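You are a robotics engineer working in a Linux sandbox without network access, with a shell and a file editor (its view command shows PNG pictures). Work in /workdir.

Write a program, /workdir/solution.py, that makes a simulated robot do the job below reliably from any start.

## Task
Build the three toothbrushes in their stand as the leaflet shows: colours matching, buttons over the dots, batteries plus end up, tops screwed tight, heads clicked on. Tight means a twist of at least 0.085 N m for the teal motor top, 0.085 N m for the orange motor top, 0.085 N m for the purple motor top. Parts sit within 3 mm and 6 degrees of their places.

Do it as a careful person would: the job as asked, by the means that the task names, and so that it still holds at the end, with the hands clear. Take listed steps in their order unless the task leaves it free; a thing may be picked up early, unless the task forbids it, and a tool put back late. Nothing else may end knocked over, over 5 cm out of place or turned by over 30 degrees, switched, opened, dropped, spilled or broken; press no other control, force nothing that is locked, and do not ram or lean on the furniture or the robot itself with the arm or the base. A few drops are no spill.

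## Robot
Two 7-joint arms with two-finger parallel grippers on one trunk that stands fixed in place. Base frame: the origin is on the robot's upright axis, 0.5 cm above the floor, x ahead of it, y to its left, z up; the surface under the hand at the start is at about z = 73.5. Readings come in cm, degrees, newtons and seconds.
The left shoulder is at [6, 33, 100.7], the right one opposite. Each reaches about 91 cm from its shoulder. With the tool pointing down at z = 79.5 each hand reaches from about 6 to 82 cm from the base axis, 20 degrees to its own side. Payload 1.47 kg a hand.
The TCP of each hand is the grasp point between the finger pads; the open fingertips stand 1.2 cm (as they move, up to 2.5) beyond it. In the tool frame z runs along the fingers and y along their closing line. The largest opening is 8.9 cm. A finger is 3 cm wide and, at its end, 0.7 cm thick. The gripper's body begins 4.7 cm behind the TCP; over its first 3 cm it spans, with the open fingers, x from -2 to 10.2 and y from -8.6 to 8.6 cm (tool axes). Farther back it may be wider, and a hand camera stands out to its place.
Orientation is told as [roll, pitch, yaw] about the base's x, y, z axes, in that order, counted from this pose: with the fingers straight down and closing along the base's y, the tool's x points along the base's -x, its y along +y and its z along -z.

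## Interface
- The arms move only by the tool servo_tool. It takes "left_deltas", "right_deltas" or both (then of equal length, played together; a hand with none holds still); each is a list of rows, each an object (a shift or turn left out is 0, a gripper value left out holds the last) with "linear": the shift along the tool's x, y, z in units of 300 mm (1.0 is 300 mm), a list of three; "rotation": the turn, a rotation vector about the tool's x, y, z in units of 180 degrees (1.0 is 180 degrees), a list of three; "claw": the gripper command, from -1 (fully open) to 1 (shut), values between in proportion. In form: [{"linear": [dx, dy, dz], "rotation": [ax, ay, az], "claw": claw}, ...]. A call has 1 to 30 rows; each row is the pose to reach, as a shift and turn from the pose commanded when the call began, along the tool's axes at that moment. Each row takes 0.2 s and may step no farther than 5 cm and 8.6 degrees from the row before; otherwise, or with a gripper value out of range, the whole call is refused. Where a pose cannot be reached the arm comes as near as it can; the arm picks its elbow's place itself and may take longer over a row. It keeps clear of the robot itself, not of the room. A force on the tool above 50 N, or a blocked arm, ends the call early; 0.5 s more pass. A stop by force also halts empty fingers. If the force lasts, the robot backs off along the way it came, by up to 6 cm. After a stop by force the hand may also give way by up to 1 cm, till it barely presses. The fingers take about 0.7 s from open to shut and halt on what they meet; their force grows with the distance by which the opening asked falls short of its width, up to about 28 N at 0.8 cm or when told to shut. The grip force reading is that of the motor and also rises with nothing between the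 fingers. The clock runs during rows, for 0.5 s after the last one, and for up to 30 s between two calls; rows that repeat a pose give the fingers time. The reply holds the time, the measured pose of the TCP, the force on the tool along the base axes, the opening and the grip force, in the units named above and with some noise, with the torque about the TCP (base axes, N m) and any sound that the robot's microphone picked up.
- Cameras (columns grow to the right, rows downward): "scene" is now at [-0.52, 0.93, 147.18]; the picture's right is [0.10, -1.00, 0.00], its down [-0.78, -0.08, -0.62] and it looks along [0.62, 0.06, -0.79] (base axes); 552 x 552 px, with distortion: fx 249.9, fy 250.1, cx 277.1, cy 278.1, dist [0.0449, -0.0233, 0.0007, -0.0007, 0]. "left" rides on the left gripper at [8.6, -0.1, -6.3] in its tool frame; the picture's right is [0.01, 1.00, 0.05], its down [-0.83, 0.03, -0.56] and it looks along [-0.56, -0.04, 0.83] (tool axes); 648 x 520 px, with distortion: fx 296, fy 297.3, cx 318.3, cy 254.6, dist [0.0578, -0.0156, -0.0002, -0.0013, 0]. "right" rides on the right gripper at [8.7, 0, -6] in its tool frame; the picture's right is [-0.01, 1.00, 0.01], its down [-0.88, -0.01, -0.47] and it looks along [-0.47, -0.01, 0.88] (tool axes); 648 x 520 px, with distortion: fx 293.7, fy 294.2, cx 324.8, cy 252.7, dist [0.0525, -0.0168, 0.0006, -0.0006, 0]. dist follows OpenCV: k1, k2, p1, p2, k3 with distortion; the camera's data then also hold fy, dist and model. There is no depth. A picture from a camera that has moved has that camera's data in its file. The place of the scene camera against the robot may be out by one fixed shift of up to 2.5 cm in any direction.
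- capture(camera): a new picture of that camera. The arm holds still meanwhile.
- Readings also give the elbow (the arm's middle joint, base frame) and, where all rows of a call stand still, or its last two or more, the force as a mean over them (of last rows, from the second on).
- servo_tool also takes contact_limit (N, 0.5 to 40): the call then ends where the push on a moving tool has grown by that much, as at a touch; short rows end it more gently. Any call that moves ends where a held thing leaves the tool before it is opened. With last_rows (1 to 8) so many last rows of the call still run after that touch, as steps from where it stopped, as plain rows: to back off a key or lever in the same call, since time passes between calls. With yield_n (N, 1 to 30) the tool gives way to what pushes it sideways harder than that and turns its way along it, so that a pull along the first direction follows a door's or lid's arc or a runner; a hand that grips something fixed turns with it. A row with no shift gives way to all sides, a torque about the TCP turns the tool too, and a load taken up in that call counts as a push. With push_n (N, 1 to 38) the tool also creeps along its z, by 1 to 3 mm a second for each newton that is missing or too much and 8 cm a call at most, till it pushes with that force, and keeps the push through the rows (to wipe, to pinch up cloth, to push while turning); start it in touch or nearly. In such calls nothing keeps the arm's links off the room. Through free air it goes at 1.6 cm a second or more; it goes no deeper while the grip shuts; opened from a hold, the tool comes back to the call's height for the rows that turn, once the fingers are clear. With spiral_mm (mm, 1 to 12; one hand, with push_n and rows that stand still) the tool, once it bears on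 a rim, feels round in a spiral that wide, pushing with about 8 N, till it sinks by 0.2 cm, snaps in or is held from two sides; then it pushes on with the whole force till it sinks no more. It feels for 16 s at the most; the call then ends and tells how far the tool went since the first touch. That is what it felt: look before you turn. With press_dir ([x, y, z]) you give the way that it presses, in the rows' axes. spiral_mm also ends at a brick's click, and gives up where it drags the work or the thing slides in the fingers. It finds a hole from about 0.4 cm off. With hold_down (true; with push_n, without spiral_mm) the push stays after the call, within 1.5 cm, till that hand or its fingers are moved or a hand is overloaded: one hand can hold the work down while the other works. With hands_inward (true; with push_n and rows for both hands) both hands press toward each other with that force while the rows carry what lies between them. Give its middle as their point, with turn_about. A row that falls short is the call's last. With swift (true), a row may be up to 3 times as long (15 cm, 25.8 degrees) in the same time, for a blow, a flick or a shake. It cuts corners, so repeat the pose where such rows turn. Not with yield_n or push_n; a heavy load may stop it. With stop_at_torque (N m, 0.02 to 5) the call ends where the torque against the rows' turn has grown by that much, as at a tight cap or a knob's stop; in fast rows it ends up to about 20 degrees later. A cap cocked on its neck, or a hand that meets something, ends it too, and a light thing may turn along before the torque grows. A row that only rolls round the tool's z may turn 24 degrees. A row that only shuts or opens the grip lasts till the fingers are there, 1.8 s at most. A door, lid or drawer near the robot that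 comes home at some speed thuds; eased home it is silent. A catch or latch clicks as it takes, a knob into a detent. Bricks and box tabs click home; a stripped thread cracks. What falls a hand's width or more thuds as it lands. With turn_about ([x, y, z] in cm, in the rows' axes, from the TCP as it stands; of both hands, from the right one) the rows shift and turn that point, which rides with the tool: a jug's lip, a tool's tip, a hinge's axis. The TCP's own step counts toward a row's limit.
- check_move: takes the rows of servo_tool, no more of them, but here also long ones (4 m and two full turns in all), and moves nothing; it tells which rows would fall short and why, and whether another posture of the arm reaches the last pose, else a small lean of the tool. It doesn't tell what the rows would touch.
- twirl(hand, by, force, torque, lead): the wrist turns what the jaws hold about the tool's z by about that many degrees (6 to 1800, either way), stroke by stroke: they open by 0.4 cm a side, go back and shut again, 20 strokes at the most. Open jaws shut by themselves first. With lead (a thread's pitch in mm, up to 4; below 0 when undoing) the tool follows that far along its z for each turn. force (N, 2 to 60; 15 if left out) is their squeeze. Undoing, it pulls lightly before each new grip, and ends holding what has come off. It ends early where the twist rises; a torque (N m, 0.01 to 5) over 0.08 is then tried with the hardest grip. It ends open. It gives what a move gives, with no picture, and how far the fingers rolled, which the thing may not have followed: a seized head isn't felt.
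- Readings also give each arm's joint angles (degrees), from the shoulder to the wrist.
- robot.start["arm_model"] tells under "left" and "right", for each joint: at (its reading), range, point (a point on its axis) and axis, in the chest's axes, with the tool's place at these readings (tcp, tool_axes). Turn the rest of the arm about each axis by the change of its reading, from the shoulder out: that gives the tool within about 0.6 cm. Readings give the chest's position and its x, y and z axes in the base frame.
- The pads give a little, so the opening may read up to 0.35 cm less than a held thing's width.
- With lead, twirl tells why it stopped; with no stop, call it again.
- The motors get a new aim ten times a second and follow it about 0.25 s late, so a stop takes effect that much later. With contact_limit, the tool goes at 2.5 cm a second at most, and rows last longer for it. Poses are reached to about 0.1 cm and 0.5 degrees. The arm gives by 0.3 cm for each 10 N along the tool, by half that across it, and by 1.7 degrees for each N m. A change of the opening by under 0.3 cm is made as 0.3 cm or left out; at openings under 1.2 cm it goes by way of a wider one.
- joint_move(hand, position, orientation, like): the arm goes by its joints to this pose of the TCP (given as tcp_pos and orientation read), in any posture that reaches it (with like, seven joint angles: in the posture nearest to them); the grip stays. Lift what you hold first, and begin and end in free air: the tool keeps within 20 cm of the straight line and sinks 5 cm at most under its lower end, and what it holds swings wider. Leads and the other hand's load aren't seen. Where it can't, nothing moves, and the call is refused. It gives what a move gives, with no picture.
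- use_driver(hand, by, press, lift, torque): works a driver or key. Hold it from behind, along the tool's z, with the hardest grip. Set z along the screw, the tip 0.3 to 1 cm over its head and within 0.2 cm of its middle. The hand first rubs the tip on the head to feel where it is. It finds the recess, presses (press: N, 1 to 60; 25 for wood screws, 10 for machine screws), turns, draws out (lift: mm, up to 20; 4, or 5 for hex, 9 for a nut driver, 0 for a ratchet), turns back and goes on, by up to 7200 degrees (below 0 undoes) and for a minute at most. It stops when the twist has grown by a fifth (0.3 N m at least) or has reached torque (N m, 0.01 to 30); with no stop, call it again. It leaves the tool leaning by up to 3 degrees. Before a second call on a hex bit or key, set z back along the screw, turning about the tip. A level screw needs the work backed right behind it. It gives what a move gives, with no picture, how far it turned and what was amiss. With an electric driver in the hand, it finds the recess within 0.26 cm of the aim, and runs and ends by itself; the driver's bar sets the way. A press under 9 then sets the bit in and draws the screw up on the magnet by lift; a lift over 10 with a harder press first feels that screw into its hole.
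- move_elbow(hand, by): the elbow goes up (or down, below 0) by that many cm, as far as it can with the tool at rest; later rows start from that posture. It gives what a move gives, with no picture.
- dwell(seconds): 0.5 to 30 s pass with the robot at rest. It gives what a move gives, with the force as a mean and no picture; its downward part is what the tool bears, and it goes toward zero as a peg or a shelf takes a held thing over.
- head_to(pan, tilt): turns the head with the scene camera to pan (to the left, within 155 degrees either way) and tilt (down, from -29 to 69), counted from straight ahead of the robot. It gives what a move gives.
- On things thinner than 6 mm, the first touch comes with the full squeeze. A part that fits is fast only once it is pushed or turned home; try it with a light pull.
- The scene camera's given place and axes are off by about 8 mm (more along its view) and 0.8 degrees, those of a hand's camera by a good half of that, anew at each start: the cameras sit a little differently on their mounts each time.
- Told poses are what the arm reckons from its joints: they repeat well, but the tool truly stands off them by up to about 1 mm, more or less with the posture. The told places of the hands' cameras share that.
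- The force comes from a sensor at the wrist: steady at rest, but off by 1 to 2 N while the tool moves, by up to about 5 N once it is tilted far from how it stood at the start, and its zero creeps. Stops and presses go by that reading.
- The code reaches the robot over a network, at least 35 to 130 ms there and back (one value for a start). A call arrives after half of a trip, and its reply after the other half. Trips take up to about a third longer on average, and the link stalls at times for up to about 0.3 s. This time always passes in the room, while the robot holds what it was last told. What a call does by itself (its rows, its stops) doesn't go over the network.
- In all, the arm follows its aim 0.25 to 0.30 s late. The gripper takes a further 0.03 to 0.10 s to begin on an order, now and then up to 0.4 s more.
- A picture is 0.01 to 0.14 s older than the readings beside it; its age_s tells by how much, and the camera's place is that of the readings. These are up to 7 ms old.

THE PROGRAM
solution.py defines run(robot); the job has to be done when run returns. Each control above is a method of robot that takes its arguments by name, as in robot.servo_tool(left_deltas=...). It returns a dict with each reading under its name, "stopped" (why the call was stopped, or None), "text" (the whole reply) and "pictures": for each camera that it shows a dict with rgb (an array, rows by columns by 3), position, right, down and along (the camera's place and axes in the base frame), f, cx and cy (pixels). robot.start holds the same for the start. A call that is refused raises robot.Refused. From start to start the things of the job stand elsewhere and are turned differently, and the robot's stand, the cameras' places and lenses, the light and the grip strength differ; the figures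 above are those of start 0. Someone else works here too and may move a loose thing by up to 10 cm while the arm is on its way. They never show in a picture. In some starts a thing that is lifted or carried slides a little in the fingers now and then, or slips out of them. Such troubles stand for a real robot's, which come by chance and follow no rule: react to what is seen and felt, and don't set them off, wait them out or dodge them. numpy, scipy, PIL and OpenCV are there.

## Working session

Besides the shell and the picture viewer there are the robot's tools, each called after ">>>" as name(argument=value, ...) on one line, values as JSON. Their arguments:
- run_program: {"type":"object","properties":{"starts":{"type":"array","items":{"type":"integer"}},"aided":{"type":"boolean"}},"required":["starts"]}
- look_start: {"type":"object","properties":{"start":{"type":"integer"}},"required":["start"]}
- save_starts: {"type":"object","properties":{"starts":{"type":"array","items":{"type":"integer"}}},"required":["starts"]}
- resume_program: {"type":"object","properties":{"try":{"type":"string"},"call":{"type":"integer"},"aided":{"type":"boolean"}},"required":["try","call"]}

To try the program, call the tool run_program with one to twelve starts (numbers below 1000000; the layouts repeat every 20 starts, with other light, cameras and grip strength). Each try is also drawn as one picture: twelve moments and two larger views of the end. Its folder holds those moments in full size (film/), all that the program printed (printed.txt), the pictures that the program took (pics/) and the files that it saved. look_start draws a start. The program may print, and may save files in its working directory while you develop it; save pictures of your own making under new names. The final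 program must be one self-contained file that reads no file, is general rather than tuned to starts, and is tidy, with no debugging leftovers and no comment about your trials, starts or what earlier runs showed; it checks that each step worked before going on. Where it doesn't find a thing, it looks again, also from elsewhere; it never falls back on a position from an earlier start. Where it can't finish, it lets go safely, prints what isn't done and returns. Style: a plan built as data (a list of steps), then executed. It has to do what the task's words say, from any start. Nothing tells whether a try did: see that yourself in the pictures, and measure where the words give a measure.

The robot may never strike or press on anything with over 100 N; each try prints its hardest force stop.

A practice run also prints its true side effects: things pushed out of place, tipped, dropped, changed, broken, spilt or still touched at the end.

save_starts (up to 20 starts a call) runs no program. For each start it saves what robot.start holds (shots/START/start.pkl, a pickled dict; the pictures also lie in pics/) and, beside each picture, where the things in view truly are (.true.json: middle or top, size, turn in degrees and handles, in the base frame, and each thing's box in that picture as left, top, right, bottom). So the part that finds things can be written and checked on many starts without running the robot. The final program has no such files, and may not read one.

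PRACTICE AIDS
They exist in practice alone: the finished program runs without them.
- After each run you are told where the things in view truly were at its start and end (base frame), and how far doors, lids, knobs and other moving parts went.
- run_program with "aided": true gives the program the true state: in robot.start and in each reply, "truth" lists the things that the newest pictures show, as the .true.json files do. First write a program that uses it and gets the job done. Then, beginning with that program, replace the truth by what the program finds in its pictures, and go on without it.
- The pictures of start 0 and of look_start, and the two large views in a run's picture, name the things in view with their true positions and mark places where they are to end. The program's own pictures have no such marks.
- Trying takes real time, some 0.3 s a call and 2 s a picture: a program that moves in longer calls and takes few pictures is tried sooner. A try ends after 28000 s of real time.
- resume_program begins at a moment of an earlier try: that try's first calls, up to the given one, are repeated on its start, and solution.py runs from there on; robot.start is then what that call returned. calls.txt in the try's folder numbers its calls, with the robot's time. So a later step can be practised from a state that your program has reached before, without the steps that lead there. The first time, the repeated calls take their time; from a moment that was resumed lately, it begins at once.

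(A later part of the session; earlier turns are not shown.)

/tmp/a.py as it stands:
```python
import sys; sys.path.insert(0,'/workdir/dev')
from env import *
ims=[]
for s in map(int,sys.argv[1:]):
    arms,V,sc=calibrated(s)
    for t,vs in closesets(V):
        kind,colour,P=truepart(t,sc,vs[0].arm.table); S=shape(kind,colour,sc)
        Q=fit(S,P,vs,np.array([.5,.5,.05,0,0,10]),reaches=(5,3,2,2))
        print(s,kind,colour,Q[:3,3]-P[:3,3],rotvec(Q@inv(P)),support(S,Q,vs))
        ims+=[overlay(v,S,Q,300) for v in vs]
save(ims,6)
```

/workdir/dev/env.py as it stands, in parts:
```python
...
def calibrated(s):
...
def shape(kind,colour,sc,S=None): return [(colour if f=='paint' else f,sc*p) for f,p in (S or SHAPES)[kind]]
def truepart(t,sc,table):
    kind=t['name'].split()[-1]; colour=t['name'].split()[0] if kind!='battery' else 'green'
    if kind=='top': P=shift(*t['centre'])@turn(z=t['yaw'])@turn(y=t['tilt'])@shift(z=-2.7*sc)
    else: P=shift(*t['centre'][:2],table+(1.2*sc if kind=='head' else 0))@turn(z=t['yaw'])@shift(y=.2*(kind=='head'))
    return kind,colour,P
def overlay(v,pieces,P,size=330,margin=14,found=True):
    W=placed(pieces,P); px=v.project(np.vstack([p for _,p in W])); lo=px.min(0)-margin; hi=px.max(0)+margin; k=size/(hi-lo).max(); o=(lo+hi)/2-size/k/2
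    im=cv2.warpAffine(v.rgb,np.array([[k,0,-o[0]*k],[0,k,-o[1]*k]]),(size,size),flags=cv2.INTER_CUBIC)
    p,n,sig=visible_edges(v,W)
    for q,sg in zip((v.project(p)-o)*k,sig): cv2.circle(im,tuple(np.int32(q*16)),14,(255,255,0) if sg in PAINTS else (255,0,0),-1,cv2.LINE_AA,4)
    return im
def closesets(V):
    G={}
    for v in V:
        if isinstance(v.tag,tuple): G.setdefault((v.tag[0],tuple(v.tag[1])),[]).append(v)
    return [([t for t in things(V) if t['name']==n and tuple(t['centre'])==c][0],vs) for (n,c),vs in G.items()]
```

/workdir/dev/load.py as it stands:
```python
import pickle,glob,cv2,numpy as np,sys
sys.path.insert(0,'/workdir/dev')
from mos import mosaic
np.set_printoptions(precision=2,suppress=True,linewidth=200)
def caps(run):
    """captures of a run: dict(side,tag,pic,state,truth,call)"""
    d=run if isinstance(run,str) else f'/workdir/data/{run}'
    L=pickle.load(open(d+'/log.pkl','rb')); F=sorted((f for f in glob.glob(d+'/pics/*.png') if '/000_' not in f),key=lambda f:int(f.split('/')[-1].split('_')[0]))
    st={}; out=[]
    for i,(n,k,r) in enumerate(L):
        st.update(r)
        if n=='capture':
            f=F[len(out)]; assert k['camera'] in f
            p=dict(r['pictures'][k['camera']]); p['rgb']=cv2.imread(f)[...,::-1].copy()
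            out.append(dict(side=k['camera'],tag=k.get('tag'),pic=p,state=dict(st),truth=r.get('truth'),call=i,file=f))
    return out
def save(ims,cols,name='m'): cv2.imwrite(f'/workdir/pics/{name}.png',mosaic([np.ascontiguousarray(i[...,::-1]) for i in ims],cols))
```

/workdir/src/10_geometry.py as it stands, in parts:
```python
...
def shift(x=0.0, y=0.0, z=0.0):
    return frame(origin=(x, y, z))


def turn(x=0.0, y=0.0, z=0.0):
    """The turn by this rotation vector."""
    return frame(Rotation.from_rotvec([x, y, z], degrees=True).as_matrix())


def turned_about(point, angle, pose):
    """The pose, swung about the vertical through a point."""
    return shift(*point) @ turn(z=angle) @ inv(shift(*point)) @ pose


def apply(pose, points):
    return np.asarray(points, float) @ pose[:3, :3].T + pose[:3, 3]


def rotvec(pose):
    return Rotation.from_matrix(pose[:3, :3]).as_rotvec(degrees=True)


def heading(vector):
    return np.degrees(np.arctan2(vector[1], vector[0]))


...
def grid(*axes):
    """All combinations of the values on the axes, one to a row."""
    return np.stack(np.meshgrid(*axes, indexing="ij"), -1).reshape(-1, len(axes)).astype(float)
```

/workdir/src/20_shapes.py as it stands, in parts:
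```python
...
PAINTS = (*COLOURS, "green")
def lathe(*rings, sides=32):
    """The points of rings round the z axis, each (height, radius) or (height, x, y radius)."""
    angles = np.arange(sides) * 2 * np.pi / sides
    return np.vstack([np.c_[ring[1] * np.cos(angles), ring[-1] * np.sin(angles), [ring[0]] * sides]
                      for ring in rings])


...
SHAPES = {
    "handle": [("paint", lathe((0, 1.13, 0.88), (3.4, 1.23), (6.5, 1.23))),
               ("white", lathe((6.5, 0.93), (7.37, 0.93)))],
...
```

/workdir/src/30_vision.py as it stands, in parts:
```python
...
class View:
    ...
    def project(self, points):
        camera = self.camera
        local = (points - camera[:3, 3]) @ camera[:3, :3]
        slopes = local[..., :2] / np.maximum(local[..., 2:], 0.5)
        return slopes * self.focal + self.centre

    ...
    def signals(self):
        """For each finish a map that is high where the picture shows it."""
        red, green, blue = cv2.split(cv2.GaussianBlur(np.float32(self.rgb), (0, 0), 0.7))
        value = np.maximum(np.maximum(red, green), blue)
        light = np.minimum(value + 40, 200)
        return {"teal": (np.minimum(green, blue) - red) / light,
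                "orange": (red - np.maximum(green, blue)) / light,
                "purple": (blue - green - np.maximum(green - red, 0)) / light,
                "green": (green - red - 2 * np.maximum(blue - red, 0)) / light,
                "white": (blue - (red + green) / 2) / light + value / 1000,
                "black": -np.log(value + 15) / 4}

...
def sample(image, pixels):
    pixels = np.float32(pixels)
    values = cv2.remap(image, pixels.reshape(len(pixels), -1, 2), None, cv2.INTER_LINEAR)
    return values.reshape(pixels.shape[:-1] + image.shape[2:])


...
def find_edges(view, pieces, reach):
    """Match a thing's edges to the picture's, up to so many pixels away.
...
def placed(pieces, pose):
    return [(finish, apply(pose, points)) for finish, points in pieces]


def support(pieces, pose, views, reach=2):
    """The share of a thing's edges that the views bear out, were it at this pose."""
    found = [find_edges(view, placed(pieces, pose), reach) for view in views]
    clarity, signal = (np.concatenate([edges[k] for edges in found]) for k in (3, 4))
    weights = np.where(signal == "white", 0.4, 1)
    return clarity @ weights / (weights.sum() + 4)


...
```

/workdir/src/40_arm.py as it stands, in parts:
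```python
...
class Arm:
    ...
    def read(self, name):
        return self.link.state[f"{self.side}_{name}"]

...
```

View /workdir/pics/m.png

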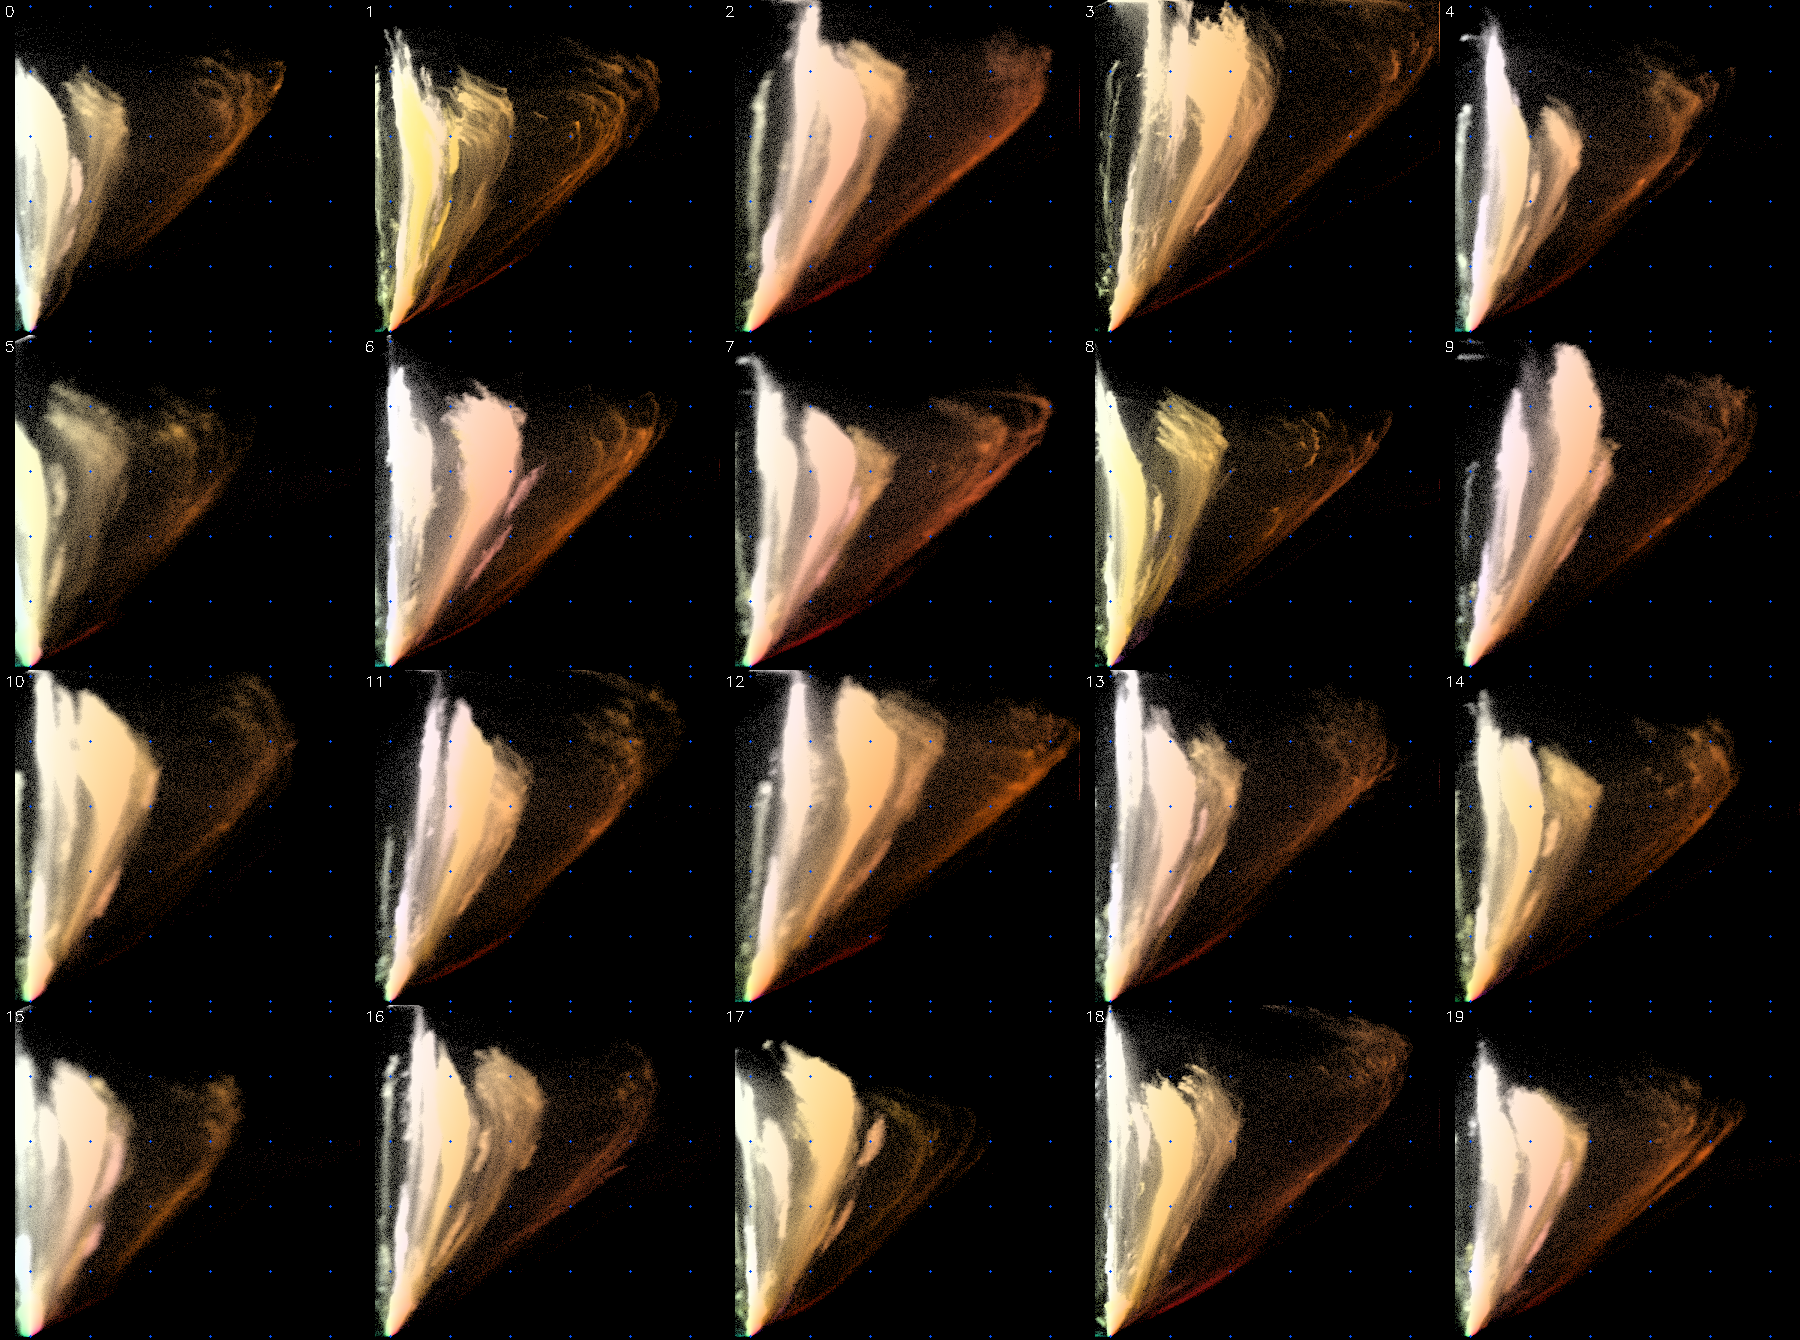

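```bash
cd /workdir; sed -i 's/"steel"/"white"/' src/20_shapes.py; python3 - <<'E'
p='/workdir/src/20_shapes.py'; s=open(p).read()
s=s.replace('''[("paint", lathe((0, 1.13, 0.88), (3.4, 1.23), (6.5, 1.23))),''','''[("paint", lathe((0, 1.13, 0.88), (3.0, 1.23))),
               ("paint", lathe((3.0, 1.23), (6.5, 1.23))),
               ("white", apply(shift(z=4.7) @ turn(x=90), lathe((1.2, 0.42), (1.25, 0.42)))),''')
open(p,'w').write(s)
E
python3 /tmp/a.py 19 12
```

```text
19 handle orange [ 0.05 -0.07  0.05] [ 0.    0.   -0.97] 0.8619820447552552
19 battery green [ 0.06 -0.11 -0.07] [ 0.    0.   -2.98] 0.750282618229377
19 top purple [0.03 0.04 0.06] [-0.   -0.   -0.13] 0.9686094794632452
19 head purple [ 0.04 -0.09 -0.03] [0.  0.  5.5] 0.8544085381986171
12 handle teal [-0.01  0.    0.01] [0.   0.   4.34] 0.8432799848711992
12 battery green [ 0.04  0.09 -0.04] [0.   0.   0.65] 0.8607721080338464
12 top purple [ 0.11 -0.02  0.  ] [-0.  -0.  -0.3] 0.913054392859264
12 head purple [ 0.04 -0.01 -0.04] [ 0.   0.  -6.6] 0.7474285938201352
```

View /workdir/pics/m.png

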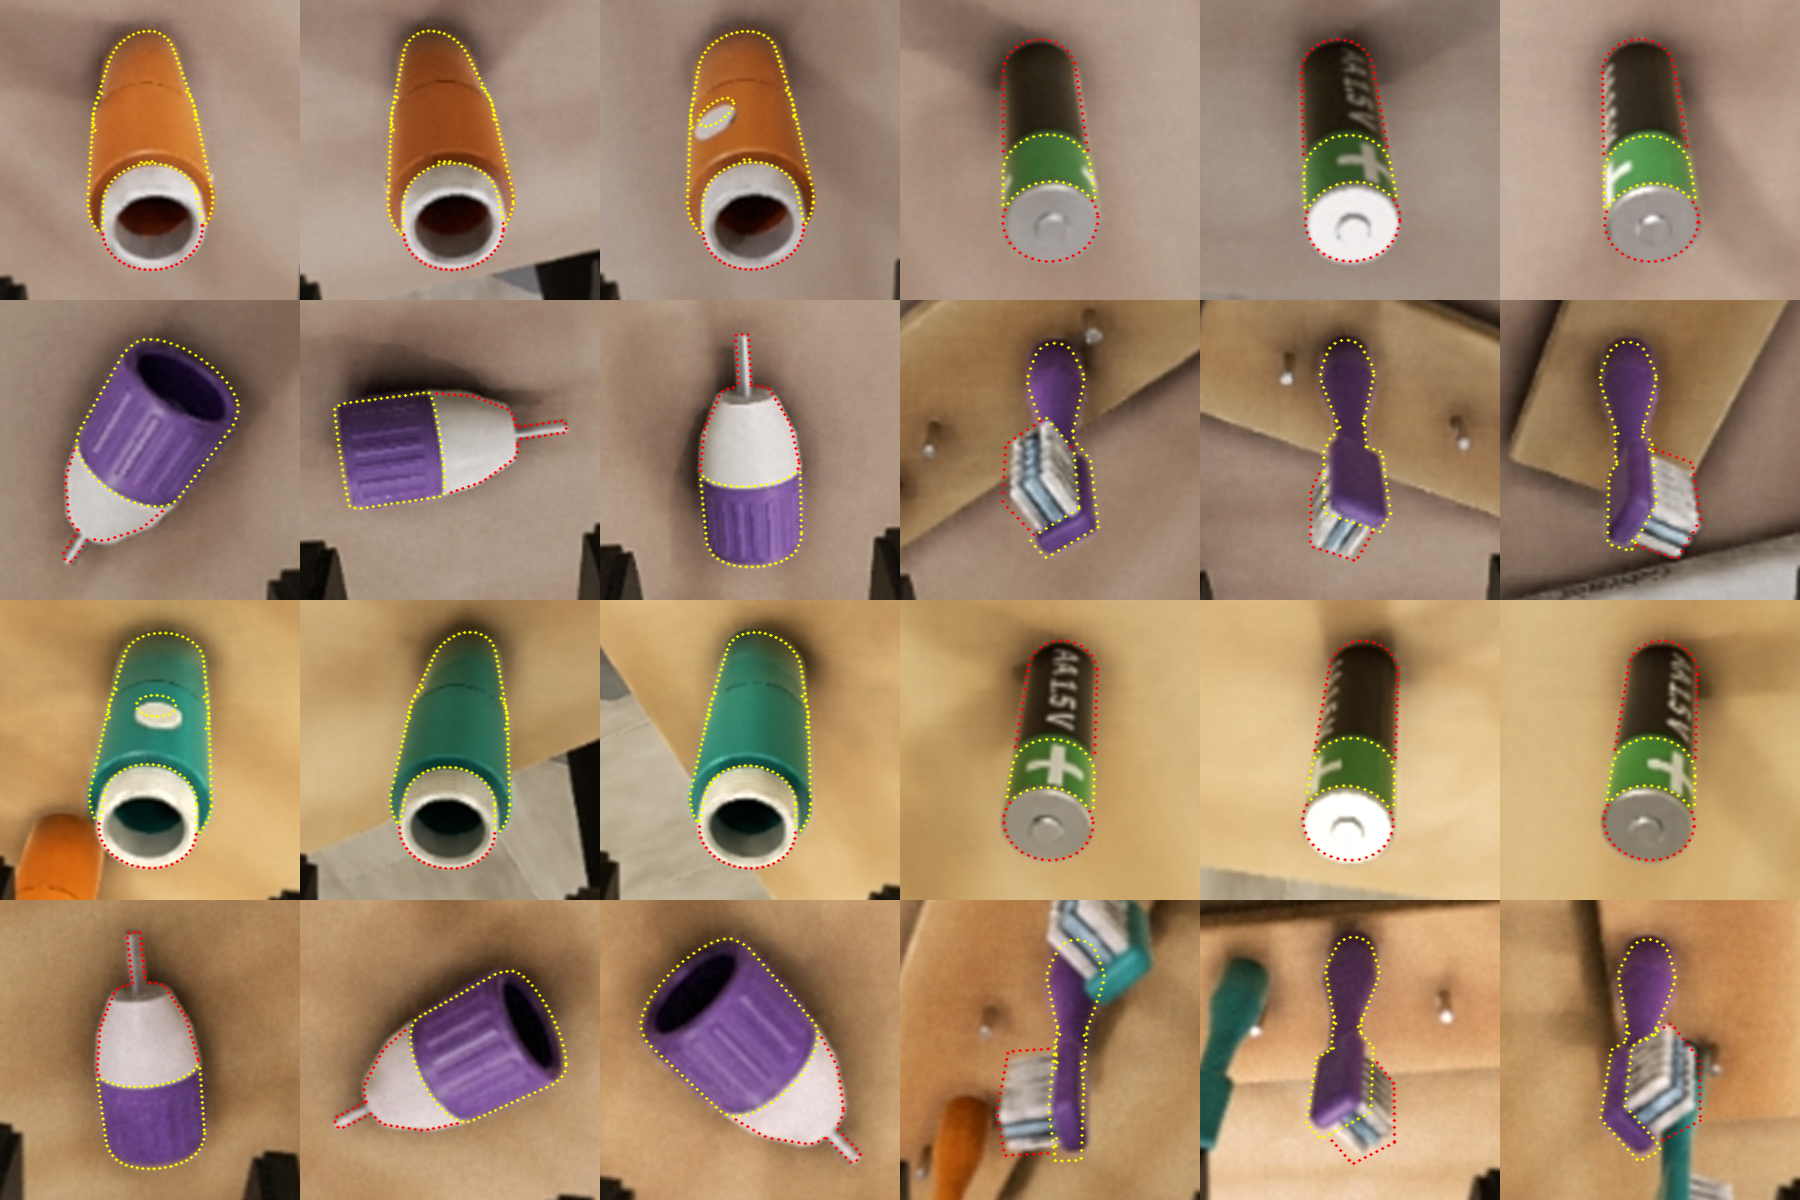

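```bash
cd /workdir; cat > dev/shapefit.py <<'E'
import sys; sys.path.insert(0,'/workdir/dev')
from env import *
def block(x,y,z,c=0.):
    lo,hi=np.transpose([x,y,z]); return np.vstack([grid(*zip(lo+c*(1-e),hi-c*(1-e))) for e in np.eye(3)])
MOD={'handle':(lambda a:[("paint", lathe((0, a[0],a[1]), (3.4, a[2],a[3]))),("paint", lathe((3.4, a[4]), (a[5], a[6]),(a[7],a[8]))),("white", apply(shift(z=a[9]) @ turn(x=90), lathe((1.2, a[10],a[11]), (a[12], a[10],a[11])))),("white", lathe((a[7], a[13]), (a[14], a[15])))],[1.13,.88,1.22,1.2,1.23,6.35,1.23,6.5,1.1,5.1,.45,.45,1.3,.93,7.37,.93]),
 'battery':(lambda a:[("black", lathe((0, a[0]), (a[1], a[0]))),("paint", lathe((a[1], a[2]), (a[3], a[2]))),("white", lathe((a[3], a[2]), (a[4], a[5])))],[.7,3.5,.7,4.8,4.88,.68]),
 'top':(lambda a:[("paint", lathe((0, a[0]), (.3, a[1]), (a[2], a[3]))),("white", lathe((a[2], a[4]), (3.3, a[5]), (a[6], a[7]))),("white", lathe((a[6], a[8]), (a[9], a[8])))],[1.2,1.27,2.25,1.27,1.25,1.05,4.15,.6,.15,5.5]),
 'head':(lambda a:[("paint", lathe((0, a[0]), (1.0, a[1]), (3.3, a[2]))),("paint", lathe((3.3, a[2]), (4.8, a[3]))),("paint", block((-a[4],a[4]),(a[5],a[6]),(a[7],a[8]),a[9])),("white", grid((-a[10],a[10]),(a[11],a[5]),(a[12],a[13])))],[.5,.65,.3,.28,.55,-.22,.22,4.7,6.87,.1,.42,-1.1,4.9,6.65])}
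D={k:[] for k in MOD}
for s in range(20):
    arms,V,sc=calibrated(s)
    for t,vs in closesets(V):
        kind,colour,P=truepart(t,sc,vs[0].arm.table); D[kind].append((s,colour,sc,P,vs))
for kind in sys.argv[1:]:
    mk,a0=MOD[kind]; a0=np.array(a0); a=a0.copy()
    for it in range(4):
        E=[]; err=[]
        for s,colour,sc,P,vs in D[kind]:
            S=shape(kind,colour,sc,{kind:mk(a)})
            Q=fit(S,P,vs,np.array([.5,.5,.003 if kind!='top' else .1,0,0,.1]),reaches=(5,3,2,2))
            if it==3:
                Q2=fit(S,P,vs,np.array([.5,.5,.1,2,2,20]),reaches=(5,3,2,2),axes=turn(z=heading(P[:3,2]) if kind=='top' else 0)[:3,:3]); err.append(np.r_[s,Q2[:3,3]-P[:3,3],rotvec(inv(P)@Q2),support(S,Q2,vs),(Q[2,3]-vs[0].arm.table)/sc])
            for v in vs:
                W=placed(S,Q); p,n,o,c,sg=find_edges(v,W,3); px=v.project(p)
                dist=np.array([[abs(cv2.pointPolygonTest(cv2.convexHull(np.float32(v.project(w))),tuple(map(float,q)),True)) for q in px] for _,w in W]); own=dist.argmin(0)
                q=px+n*o[:,None]
                for k in range(len(W)):
                    m=(own==k)&(c>.7); sgn=np.where(sg[m]==W[k][0],1,-1)
                    if m.any(): E.append((v,Q,sc,k,q[m],n[m]*sgn[:,None],np.where(np.isin(sg[m],PAINTS),1,.5),sgn*np.isin(sg[m],PAINTS)))
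                del v.signals
        def f(x):
            M=mk(x); return np.concatenate([w*((v.project(apply(Q,sc*M[k][1]))@n.T).max(0)+x[-1]*b-(q*n).sum(1)) for v,Q,sc,k,q,n,w,b in E]+[(x[:-1]-a0)*3,x[-1:]*3])
        r=least_squares(f,np.r_[a,0],loss='soft_l1',f_scale=.5,diff_step=None,max_nfev=6); a=r.x[:-1]
        with np.printoptions(precision=3): print(kind,np.median(abs(r.fun)).round(3),r.x)
    err=np.array(err); print(err.mean(0),'\n',err.std(0),'\n',abs(err).max(0),err[:,7].min())
E
time python3 dev/shapefit.py handle battery top head
```

```text
handle 0.333 [ 1.135  0.886  1.236  1.188  1.219  6.603  1.218  6.589  1.1    5.147  0.473  0.48   1.288  0.98   7.348  0.979 -0.04 ]
handle 0.339 [1.134 0.859 1.235 1.17  1.214 6.634 1.218 6.599 1.1   5.153 0.48  0.487 1.284 0.988 7.356 0.974 0.014]
handle 0.276 [ 1.133  0.857  1.235  1.168  1.213  6.635  1.22   6.6    1.1    5.153  0.48   0.487  1.284  0.988  7.356  0.974 -0.   ]
handle 0.271 [ 1.132  0.854  1.234  1.166  1.213  6.635  1.221  6.6    1.1    5.153  0.48   0.488  1.284  0.988  7.357  0.974 -0.   ]
[ 9.5  -0.04 -0.01  0.   -0.1   0.1   0.39  0.88  0.  ] 
 [5.77 0.05 0.06 0.05 0.32 0.41 1.18 0.05 0.  ] 
 [19.    0.14  0.14  0.14  0.69  1.53  2.73  0.95  0.  ] 0.7187425213928205
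battery 0.289 [0.626 3.252 0.58  4.424 4.863 0.682 1.516]
battery 0.257 [0.619 3.166 0.625 4.6   4.864 0.68  0.182]
battery 0.245 [0.616 3.19  0.638 4.619 4.862 0.68  0.267]
battery 0.248 [0.616 3.195 0.639 4.617 4.862 0.681 0.319]
[ 9.5  -0.01  0.   -0.01  0.02 -0.05  0.57  0.91 -0.  ] 
 [5.77 0.05 0.06 0.06 0.22 0.27 2.94 0.04 0.  ] 
 [19.    0.12  0.13  0.27  0.44  0.59  7.17  0.96  0.  ] 0.8187329193173023
top 0.303 [ 1.219  1.373  2.269  1.288  1.218  1.106  4.107  0.69   0.149  5.517 -1.218]
top 0.334 [ 1.099  1.308  2.225  1.284  1.271  1.105  4.103  0.707  0.152  5.514 -0.079]
top 0.296 [ 1.188  1.399  2.268  1.312  1.233  1.122  4.092  0.731  0.153  5.52  -1.169]
top 0.372 [ 1.061  1.332  2.256  1.287  1.265  1.114  4.101  0.718  0.153  5.529 -0.088]
[ 9.5   0.07  0.07 -0.02 -0.72 -1.11 -0.08  0.64  1.57] 
 [5.77 0.1  0.16 0.05 4.01 0.79 0.64 0.37 0.08] 
 [19.    0.22  0.44  0.12  9.96  2.22  1.53  0.96  1.76] 0.10343252696406185
head 0.368 [ 0.546  0.595  0.306  0.247  0.492 -0.189  0.232  4.745  6.866  0.105  0.408 -1.11   4.862  6.653  0.169]
head 0.341 [ 0.569  0.593  0.33   0.266  0.491 -0.182  0.244  4.739  6.872  0.108  0.405 -1.105  4.862  6.654  0.134]
head 0.329 [ 0.575  0.594  0.338  0.266  0.492 -0.174  0.253  4.737  6.873  0.109  0.406 -1.097  4.862  6.652  0.138]
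head 0.337 [ 0.582  0.592  0.346  0.268  0.494 -0.17   0.26   4.732  6.876  0.111  0.405 -1.091  4.859  6.652  0.107]
[ 9.5   0.02 -0.01 -0.   -0.2  -0.02  0.05  0.95  1.2 ] 
 [5.77 0.05 0.06 0.04 0.14 0.16 1.07 0.03 0.  ] 
 [19.    0.12  0.14  0.09  0.54  0.34  2.67  0.99  1.2 ] 0.8751434829559742
real	0m44.004s
user	0m46.854s
sys	0m4.939s
```

```bash
cd /workdir; cat > /tmp/a.py <<'E'
import sys; sys.path.insert(0,'/workdir/dev')
from env import *
ims=[]
for s in range(20):
    arms,V,sc=calibrated(s)
    for t,vs in closesets(V):
        kind,colour,P=truepart(t,sc,vs[0].arm.table); S=shape(kind,colour,sc)
        if kind!='top': continue
        Q=fit(S,P,vs,np.array([.5,.5,.05,0,0,10]),reaches=(5,3,2,2))
        print(s,kind,colour,t['yaw'],t['tilt'],Q[:3,3]-P[:3,3],rotvec(Q@inv(P)),round(support(S,Q,vs),2))
        ims+=[overlay(v,S,Q,260,30) for v in vs[:1]]
save(ims,7)
E
python3 /tmp/a.py
```

```text
0 top purple -143.0 99 [0.09 0.15 0.03] [ 0.   -0.   -0.52] 0.86
1 top teal -105.0 99 [-0.13  0.1   0.  ] [-0.    0.    1.46] 0.11
2 top orange 176.0 99 [0.2  0.   0.05] [ 0.   -0.   -0.04] 0.88
3 top teal 174.0 99 [ 0.06 -0.22  0.  ] [ 0.   -0.   -2.24] 0.11
4 top teal 172.0 99 [ 0.07  0.24 -0.  ] [0.   0.   5.83] 0.1
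5 top purple -110.0 99 [0.07 0.08 0.06] [-0.   -0.    0.25] 0.96
6 top teal -132.0 99 [-0.01 -0.19  0.01] [0.   0.   0.92] 0.16
7 top orange -163.0 99 [0.18 0.08 0.03] [ 0.   -0.   -0.14] 0.84
8 top teal -76.0 99 [-0.02  0.15  0.03] [-0.   -0.    0.19] 0.85
9 top purple -9.0 99 [-0.07 -0.06  0.03] [0.   0.   0.82] 0.91
10 top orange 91.0 99 [-0.01 -0.1   0.  ] [-0.   0.   0.3] 0.88
11 top orange 157.0 99 [ 0.03 -0.    0.05] [ 0.  -0.  -0.1] 0.85
12 top purple 157.0 99 [ 0.11 -0.02  0.  ] [-0.  -0.  -0.3] 0.91
13 top orange -159.0 99 [-0.03  0.32 -0.01] [-0.   -0.    6.95] 0.13
14 top purple 148.0 99 [0.21 0.02 0.06] [-0.    0.    0.47] 0.96
15 top purple 39.0 99 [-0.09 -0.05  0.03] [-0.    0.   -0.74] 0.94
16 top teal -152.0 99 [ 0.04  0.15 -0.  ] [ 0.   -0.    3.18] 0.11
17 top orange -136.0 99 [0.01 0.22 0.  ] [-0.   -0.    4.67] 0.11
18 top purple -48.0 99 [-0.07  0.03  0.02] [ 0.    0.   -0.13] 0.97
19 top purple -107.0 99 [0.03 0.04 0.06] [-0.   -0.   -0.13] 0.97
```

View /workdir/pics/m.png

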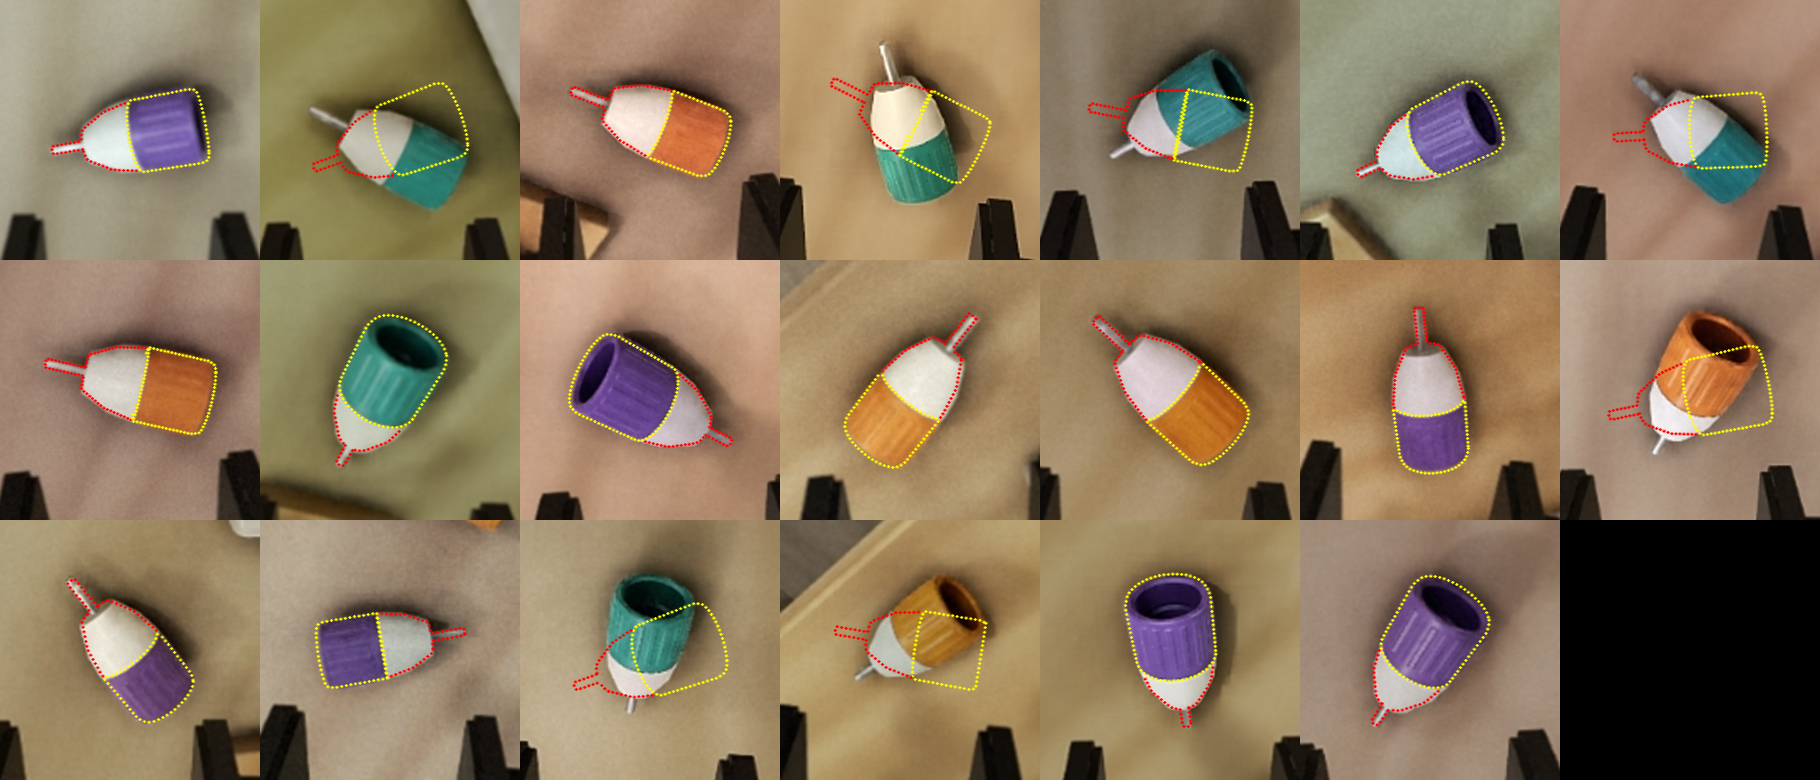

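```bash
cd /workdir; python3 - <<'E'
p='dev/shapefit.py'; s=open(p).read()
s=s.replace("D[kind].append((s,colour,sc,P,vs))","""
        if kind=='top': P=max([turned_about(t['centre'],a,P) for a in(-45,0,45)],key=lambda P:support(shape(kind,colour,sc),P,vs,5))
        D[kind].append((s,colour,sc,P,vs))""").replace("; \n","\n")
s=s.replace("else .1,0,0,.1])","else .1,0,0,5 if kind=='top' else .1])").replace("x[-1:]*3","x[-1:]*300")
s=s.replace("own=dist.argmin(0)","own=(dist+.3*np.array([(sg!=f)*(kind=='battery') for f,_ in W])).argmin(0)")
s=s.replace("m=(own==k)&(c>.7); sgn=np.where(sg[m]==W[k][0],1,-1)","out=np.sign(((px-v.project(W[k][1]).mean(0))*n).sum(1)); m=(own==k)&(c>.7); sgn=out[m]")
open(p,'w').write(s)
E
python3 dev/shapefit.py battery top handle
```

```text
battery 0.258 [0.628 3.243 0.666 4.703 4.872 0.676 0.   ]
battery 0.233 [0.618 3.202 0.66  4.684 4.867 0.678 0.   ]
battery 0.247 [0.616 3.195 0.658 4.681 4.864 0.679 0.   ]
battery 0.249 [0.616 3.195 0.658 4.681 4.865 0.679 0.   ]
[ 9.5  -0.02  0.   -0.01  0.04 -0.05  0.66  0.9  -0.  ] 
 [5.77 0.05 0.06 0.06 0.23 0.3  3.37 0.04 0.  ] 
 [19.    0.13  0.13  0.26  0.44  0.75  9.61  0.96  0.  ] 0.8158878965822325
top 0.289 [ 1.091  1.307  2.209  1.243  1.253  1.11   4.111  0.679  0.147  5.516 -0.002]
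top 0.265 [ 1.08   1.344  2.207  1.247  1.282  1.084  4.106  0.684  0.147  5.508 -0.001]
top 0.28 [ 1.099  1.304  2.191  1.271  1.259  1.107  4.09   0.716  0.148  5.504 -0.001]
top 0.259 [ 1.095  1.336  2.198  1.259  1.287  1.087  4.092  0.703  0.149  5.503 -0.001]
[ 9.5   0.    0.02 -0.   -0.45 -0.69 -0.04  0.96  1.58] 
 [5.77 0.15 0.19 0.05 4.72 0.56 0.8  0.03 0.03] 
 [19.    0.27  0.45  0.1   8.43  1.57  1.56  0.98  1.61] 0.8663280775538333
handle 0.335 [ 1.132  0.884  1.234  1.186  1.216  6.602  1.216  6.588  1.1    5.147  0.475  0.483  1.288  0.982  7.346  0.981 -0.001]
handle 0.334 [1.132 0.862 1.235 1.168 1.216 6.669 1.216 6.603 1.1   5.151 0.48  0.492 1.281 0.988 7.359 0.973 0.   ]
handle 0.26 [ 1.131  0.861  1.235  1.167  1.216  6.67   1.217  6.603  1.1    5.151  0.48   0.492  1.281  0.989  7.359  0.973 -0.   ]
handle 0.256 [ 1.131  0.86   1.235  1.166  1.216  6.67   1.217  6.603  1.1    5.151  0.48   0.492  1.281  0.989  7.359  0.973 -0.   ]
[ 9.5  -0.04 -0.    0.   -0.06  0.12  0.14  0.88  0.  ] 
 [5.77 0.05 0.06 0.05 0.33 0.41 1.62 0.05 0.  ] 
 [19.    0.14  0.13  0.15  0.76  1.56  4.59  0.94  0.  ] 0.7175665856777782
```

```bash
cd /workdir; cat > src/20_shapes.py <<'E'


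# -------------------------------------------------------------------- shapes
# The set's measures at scale 1. A part's frame lies in the middle of its foot, with z along
# its axis and -y to its front (button, bristles); the stand's lies under its middle socket.

COLOURS = ("teal", "orange", "purple")
PAINTS = (*COLOURS, "green")
PLATE, COLLAR, SOCKET_PITCH, DOT_OFFSET = 1.6, 3.6, 7.5, 2.8
CLUTTER_HEIGHT = 5.4  # no wooden block is taller


def lathe(*rings):
    """The points of rings round the z axis, each (height, radius) or (height, x, y radius)."""
    angles = np.arange(32) * np.pi / 16
    return np.vstack([np.c_[ring[1] * np.cos(angles), ring[-1] * np.sin(angles), [ring[0]] * 32]
                      for ring in rings])


# Each kind of part as convex pieces: (finish, points). "paint" is the part's own colour.
SHAPES = {
    "handle": [("paint", lathe((0, 1.13, 0.86), (3.4, 1.23, 1.17))),
               ("paint", lathe((3.4, 1.22), (6.6, 1.22))),
               ("white", lathe((6.6, 0.98), (7.36, 0.98))),
               ("white", apply(shift(z=5.15) @ turn(x=90), lathe((1.2, 0.48), (1.28, 0.48))))],
    "battery": [("black", lathe((0, 0.7), (3.3, 0.7))),
                ("paint", lathe((3.3, 0.68), (4.7, 0.68))),
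                ("white", lathe((4.7, 0.68), (4.87, 0.68)))],
    "top": [("paint", lathe((0, 1.12), (0.3, 1.3), (2.2, 1.27))),
            ("white", lathe((2.2, 1.27), (3.3, 1.1), (4.1, 0.7))),
            ("white", lathe((4.1, 0.15), (5.5, 0.15)))],
    "head": [("paint", lathe((0, 0.58), (1.0, 0.59), (3.3, 0.34))),
             ("paint", lathe((3.3, 0.34), (4.8, 0.27))),
             ("paint", np.vstack([grid((-0.5, 0.5), (-0.07, 0.14), (4.84, 6.76)),
                                  grid((-0.39, 0.39), (-0.18, 0.25), (4.84, 6.76)),
                                  grid((-0.39, 0.39), (-0.07, 0.14), (4.73, 6.87))])),
             ("white", grid((-0.41, 0.41), (-1.1, -0.18), (4.86, 6.65)))],
}
HULLS = {kind: np.vstack([points for _, points in pieces]) for kind, pieces in SHAPES.items()}
E
sed -i 's|"black": -np.log(value + 15) / 4|"black": -value / 400|' src/30_vision.py
sed -i 's/"white": (blue - (red + green) \/ 2) \/ light + value \/ 1000/"white": (blue - (red + green) \/ 2) \/ light + value \/ 1000/' src/30_vision.py
python3 dev/shapefit.py battery | tail -4
cat > /tmp/a.py <<'E'
import sys; sys.path.insert(0,'/workdir/dev')
from env import *
ims=[]
for s in (12,17,2):
    arms,V,sc=calibrated(s); V=[v for v in V if v.tag=='survey']; z=arms['left'].table
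    X,Y=np.arange(15,105,.25),np.arange(-70,70,.25)
    for h in(0,1.8*sc if s!=12 else 5*sc):
        P=grid(X,Y,[z+h]).reshape(len(X),len(Y),3); A=0;N=1e-6;E=[]
        for v in V:
            px=v.project(P); m=sample(v.open_area,px)>0; im=np.float32(sample(v.rgb,px)); A=A+im*m[...,None]; N=N+m
            L=np.log(cv2.GaussianBlur(im,(0,0),.7)+20); g=np.hypot(cv2.Sobel(L,-1,1,0),cv2.Sobel(L,-1,0,1)).max(2); E.append(np.minimum(g/.6,1)*m)
        if h==0: ims.append(np.uint8(A/N[...,None])[::-1,::-1])
        ims.append(np.repeat(np.uint8(255*sum(E)/N)[::-1,::-1,None],3,2))
save(ims,3)
E
python3 /tmp/a.py
```

```text
battery 0.249 [0.64  3.194 0.658 4.68  4.863 0.68  0.   ]
[ 9.5  -0.01  0.   -0.01  0.03 -0.05  0.53  0.9  -0.  ] 
 [5.77 0.05 0.06 0.06 0.18 0.31 4.38 0.03 0.  ] 
 [19.    0.13  0.13  0.27  0.32  0.61  9.07  0.95  0.  ] 0.8082269499140989
```

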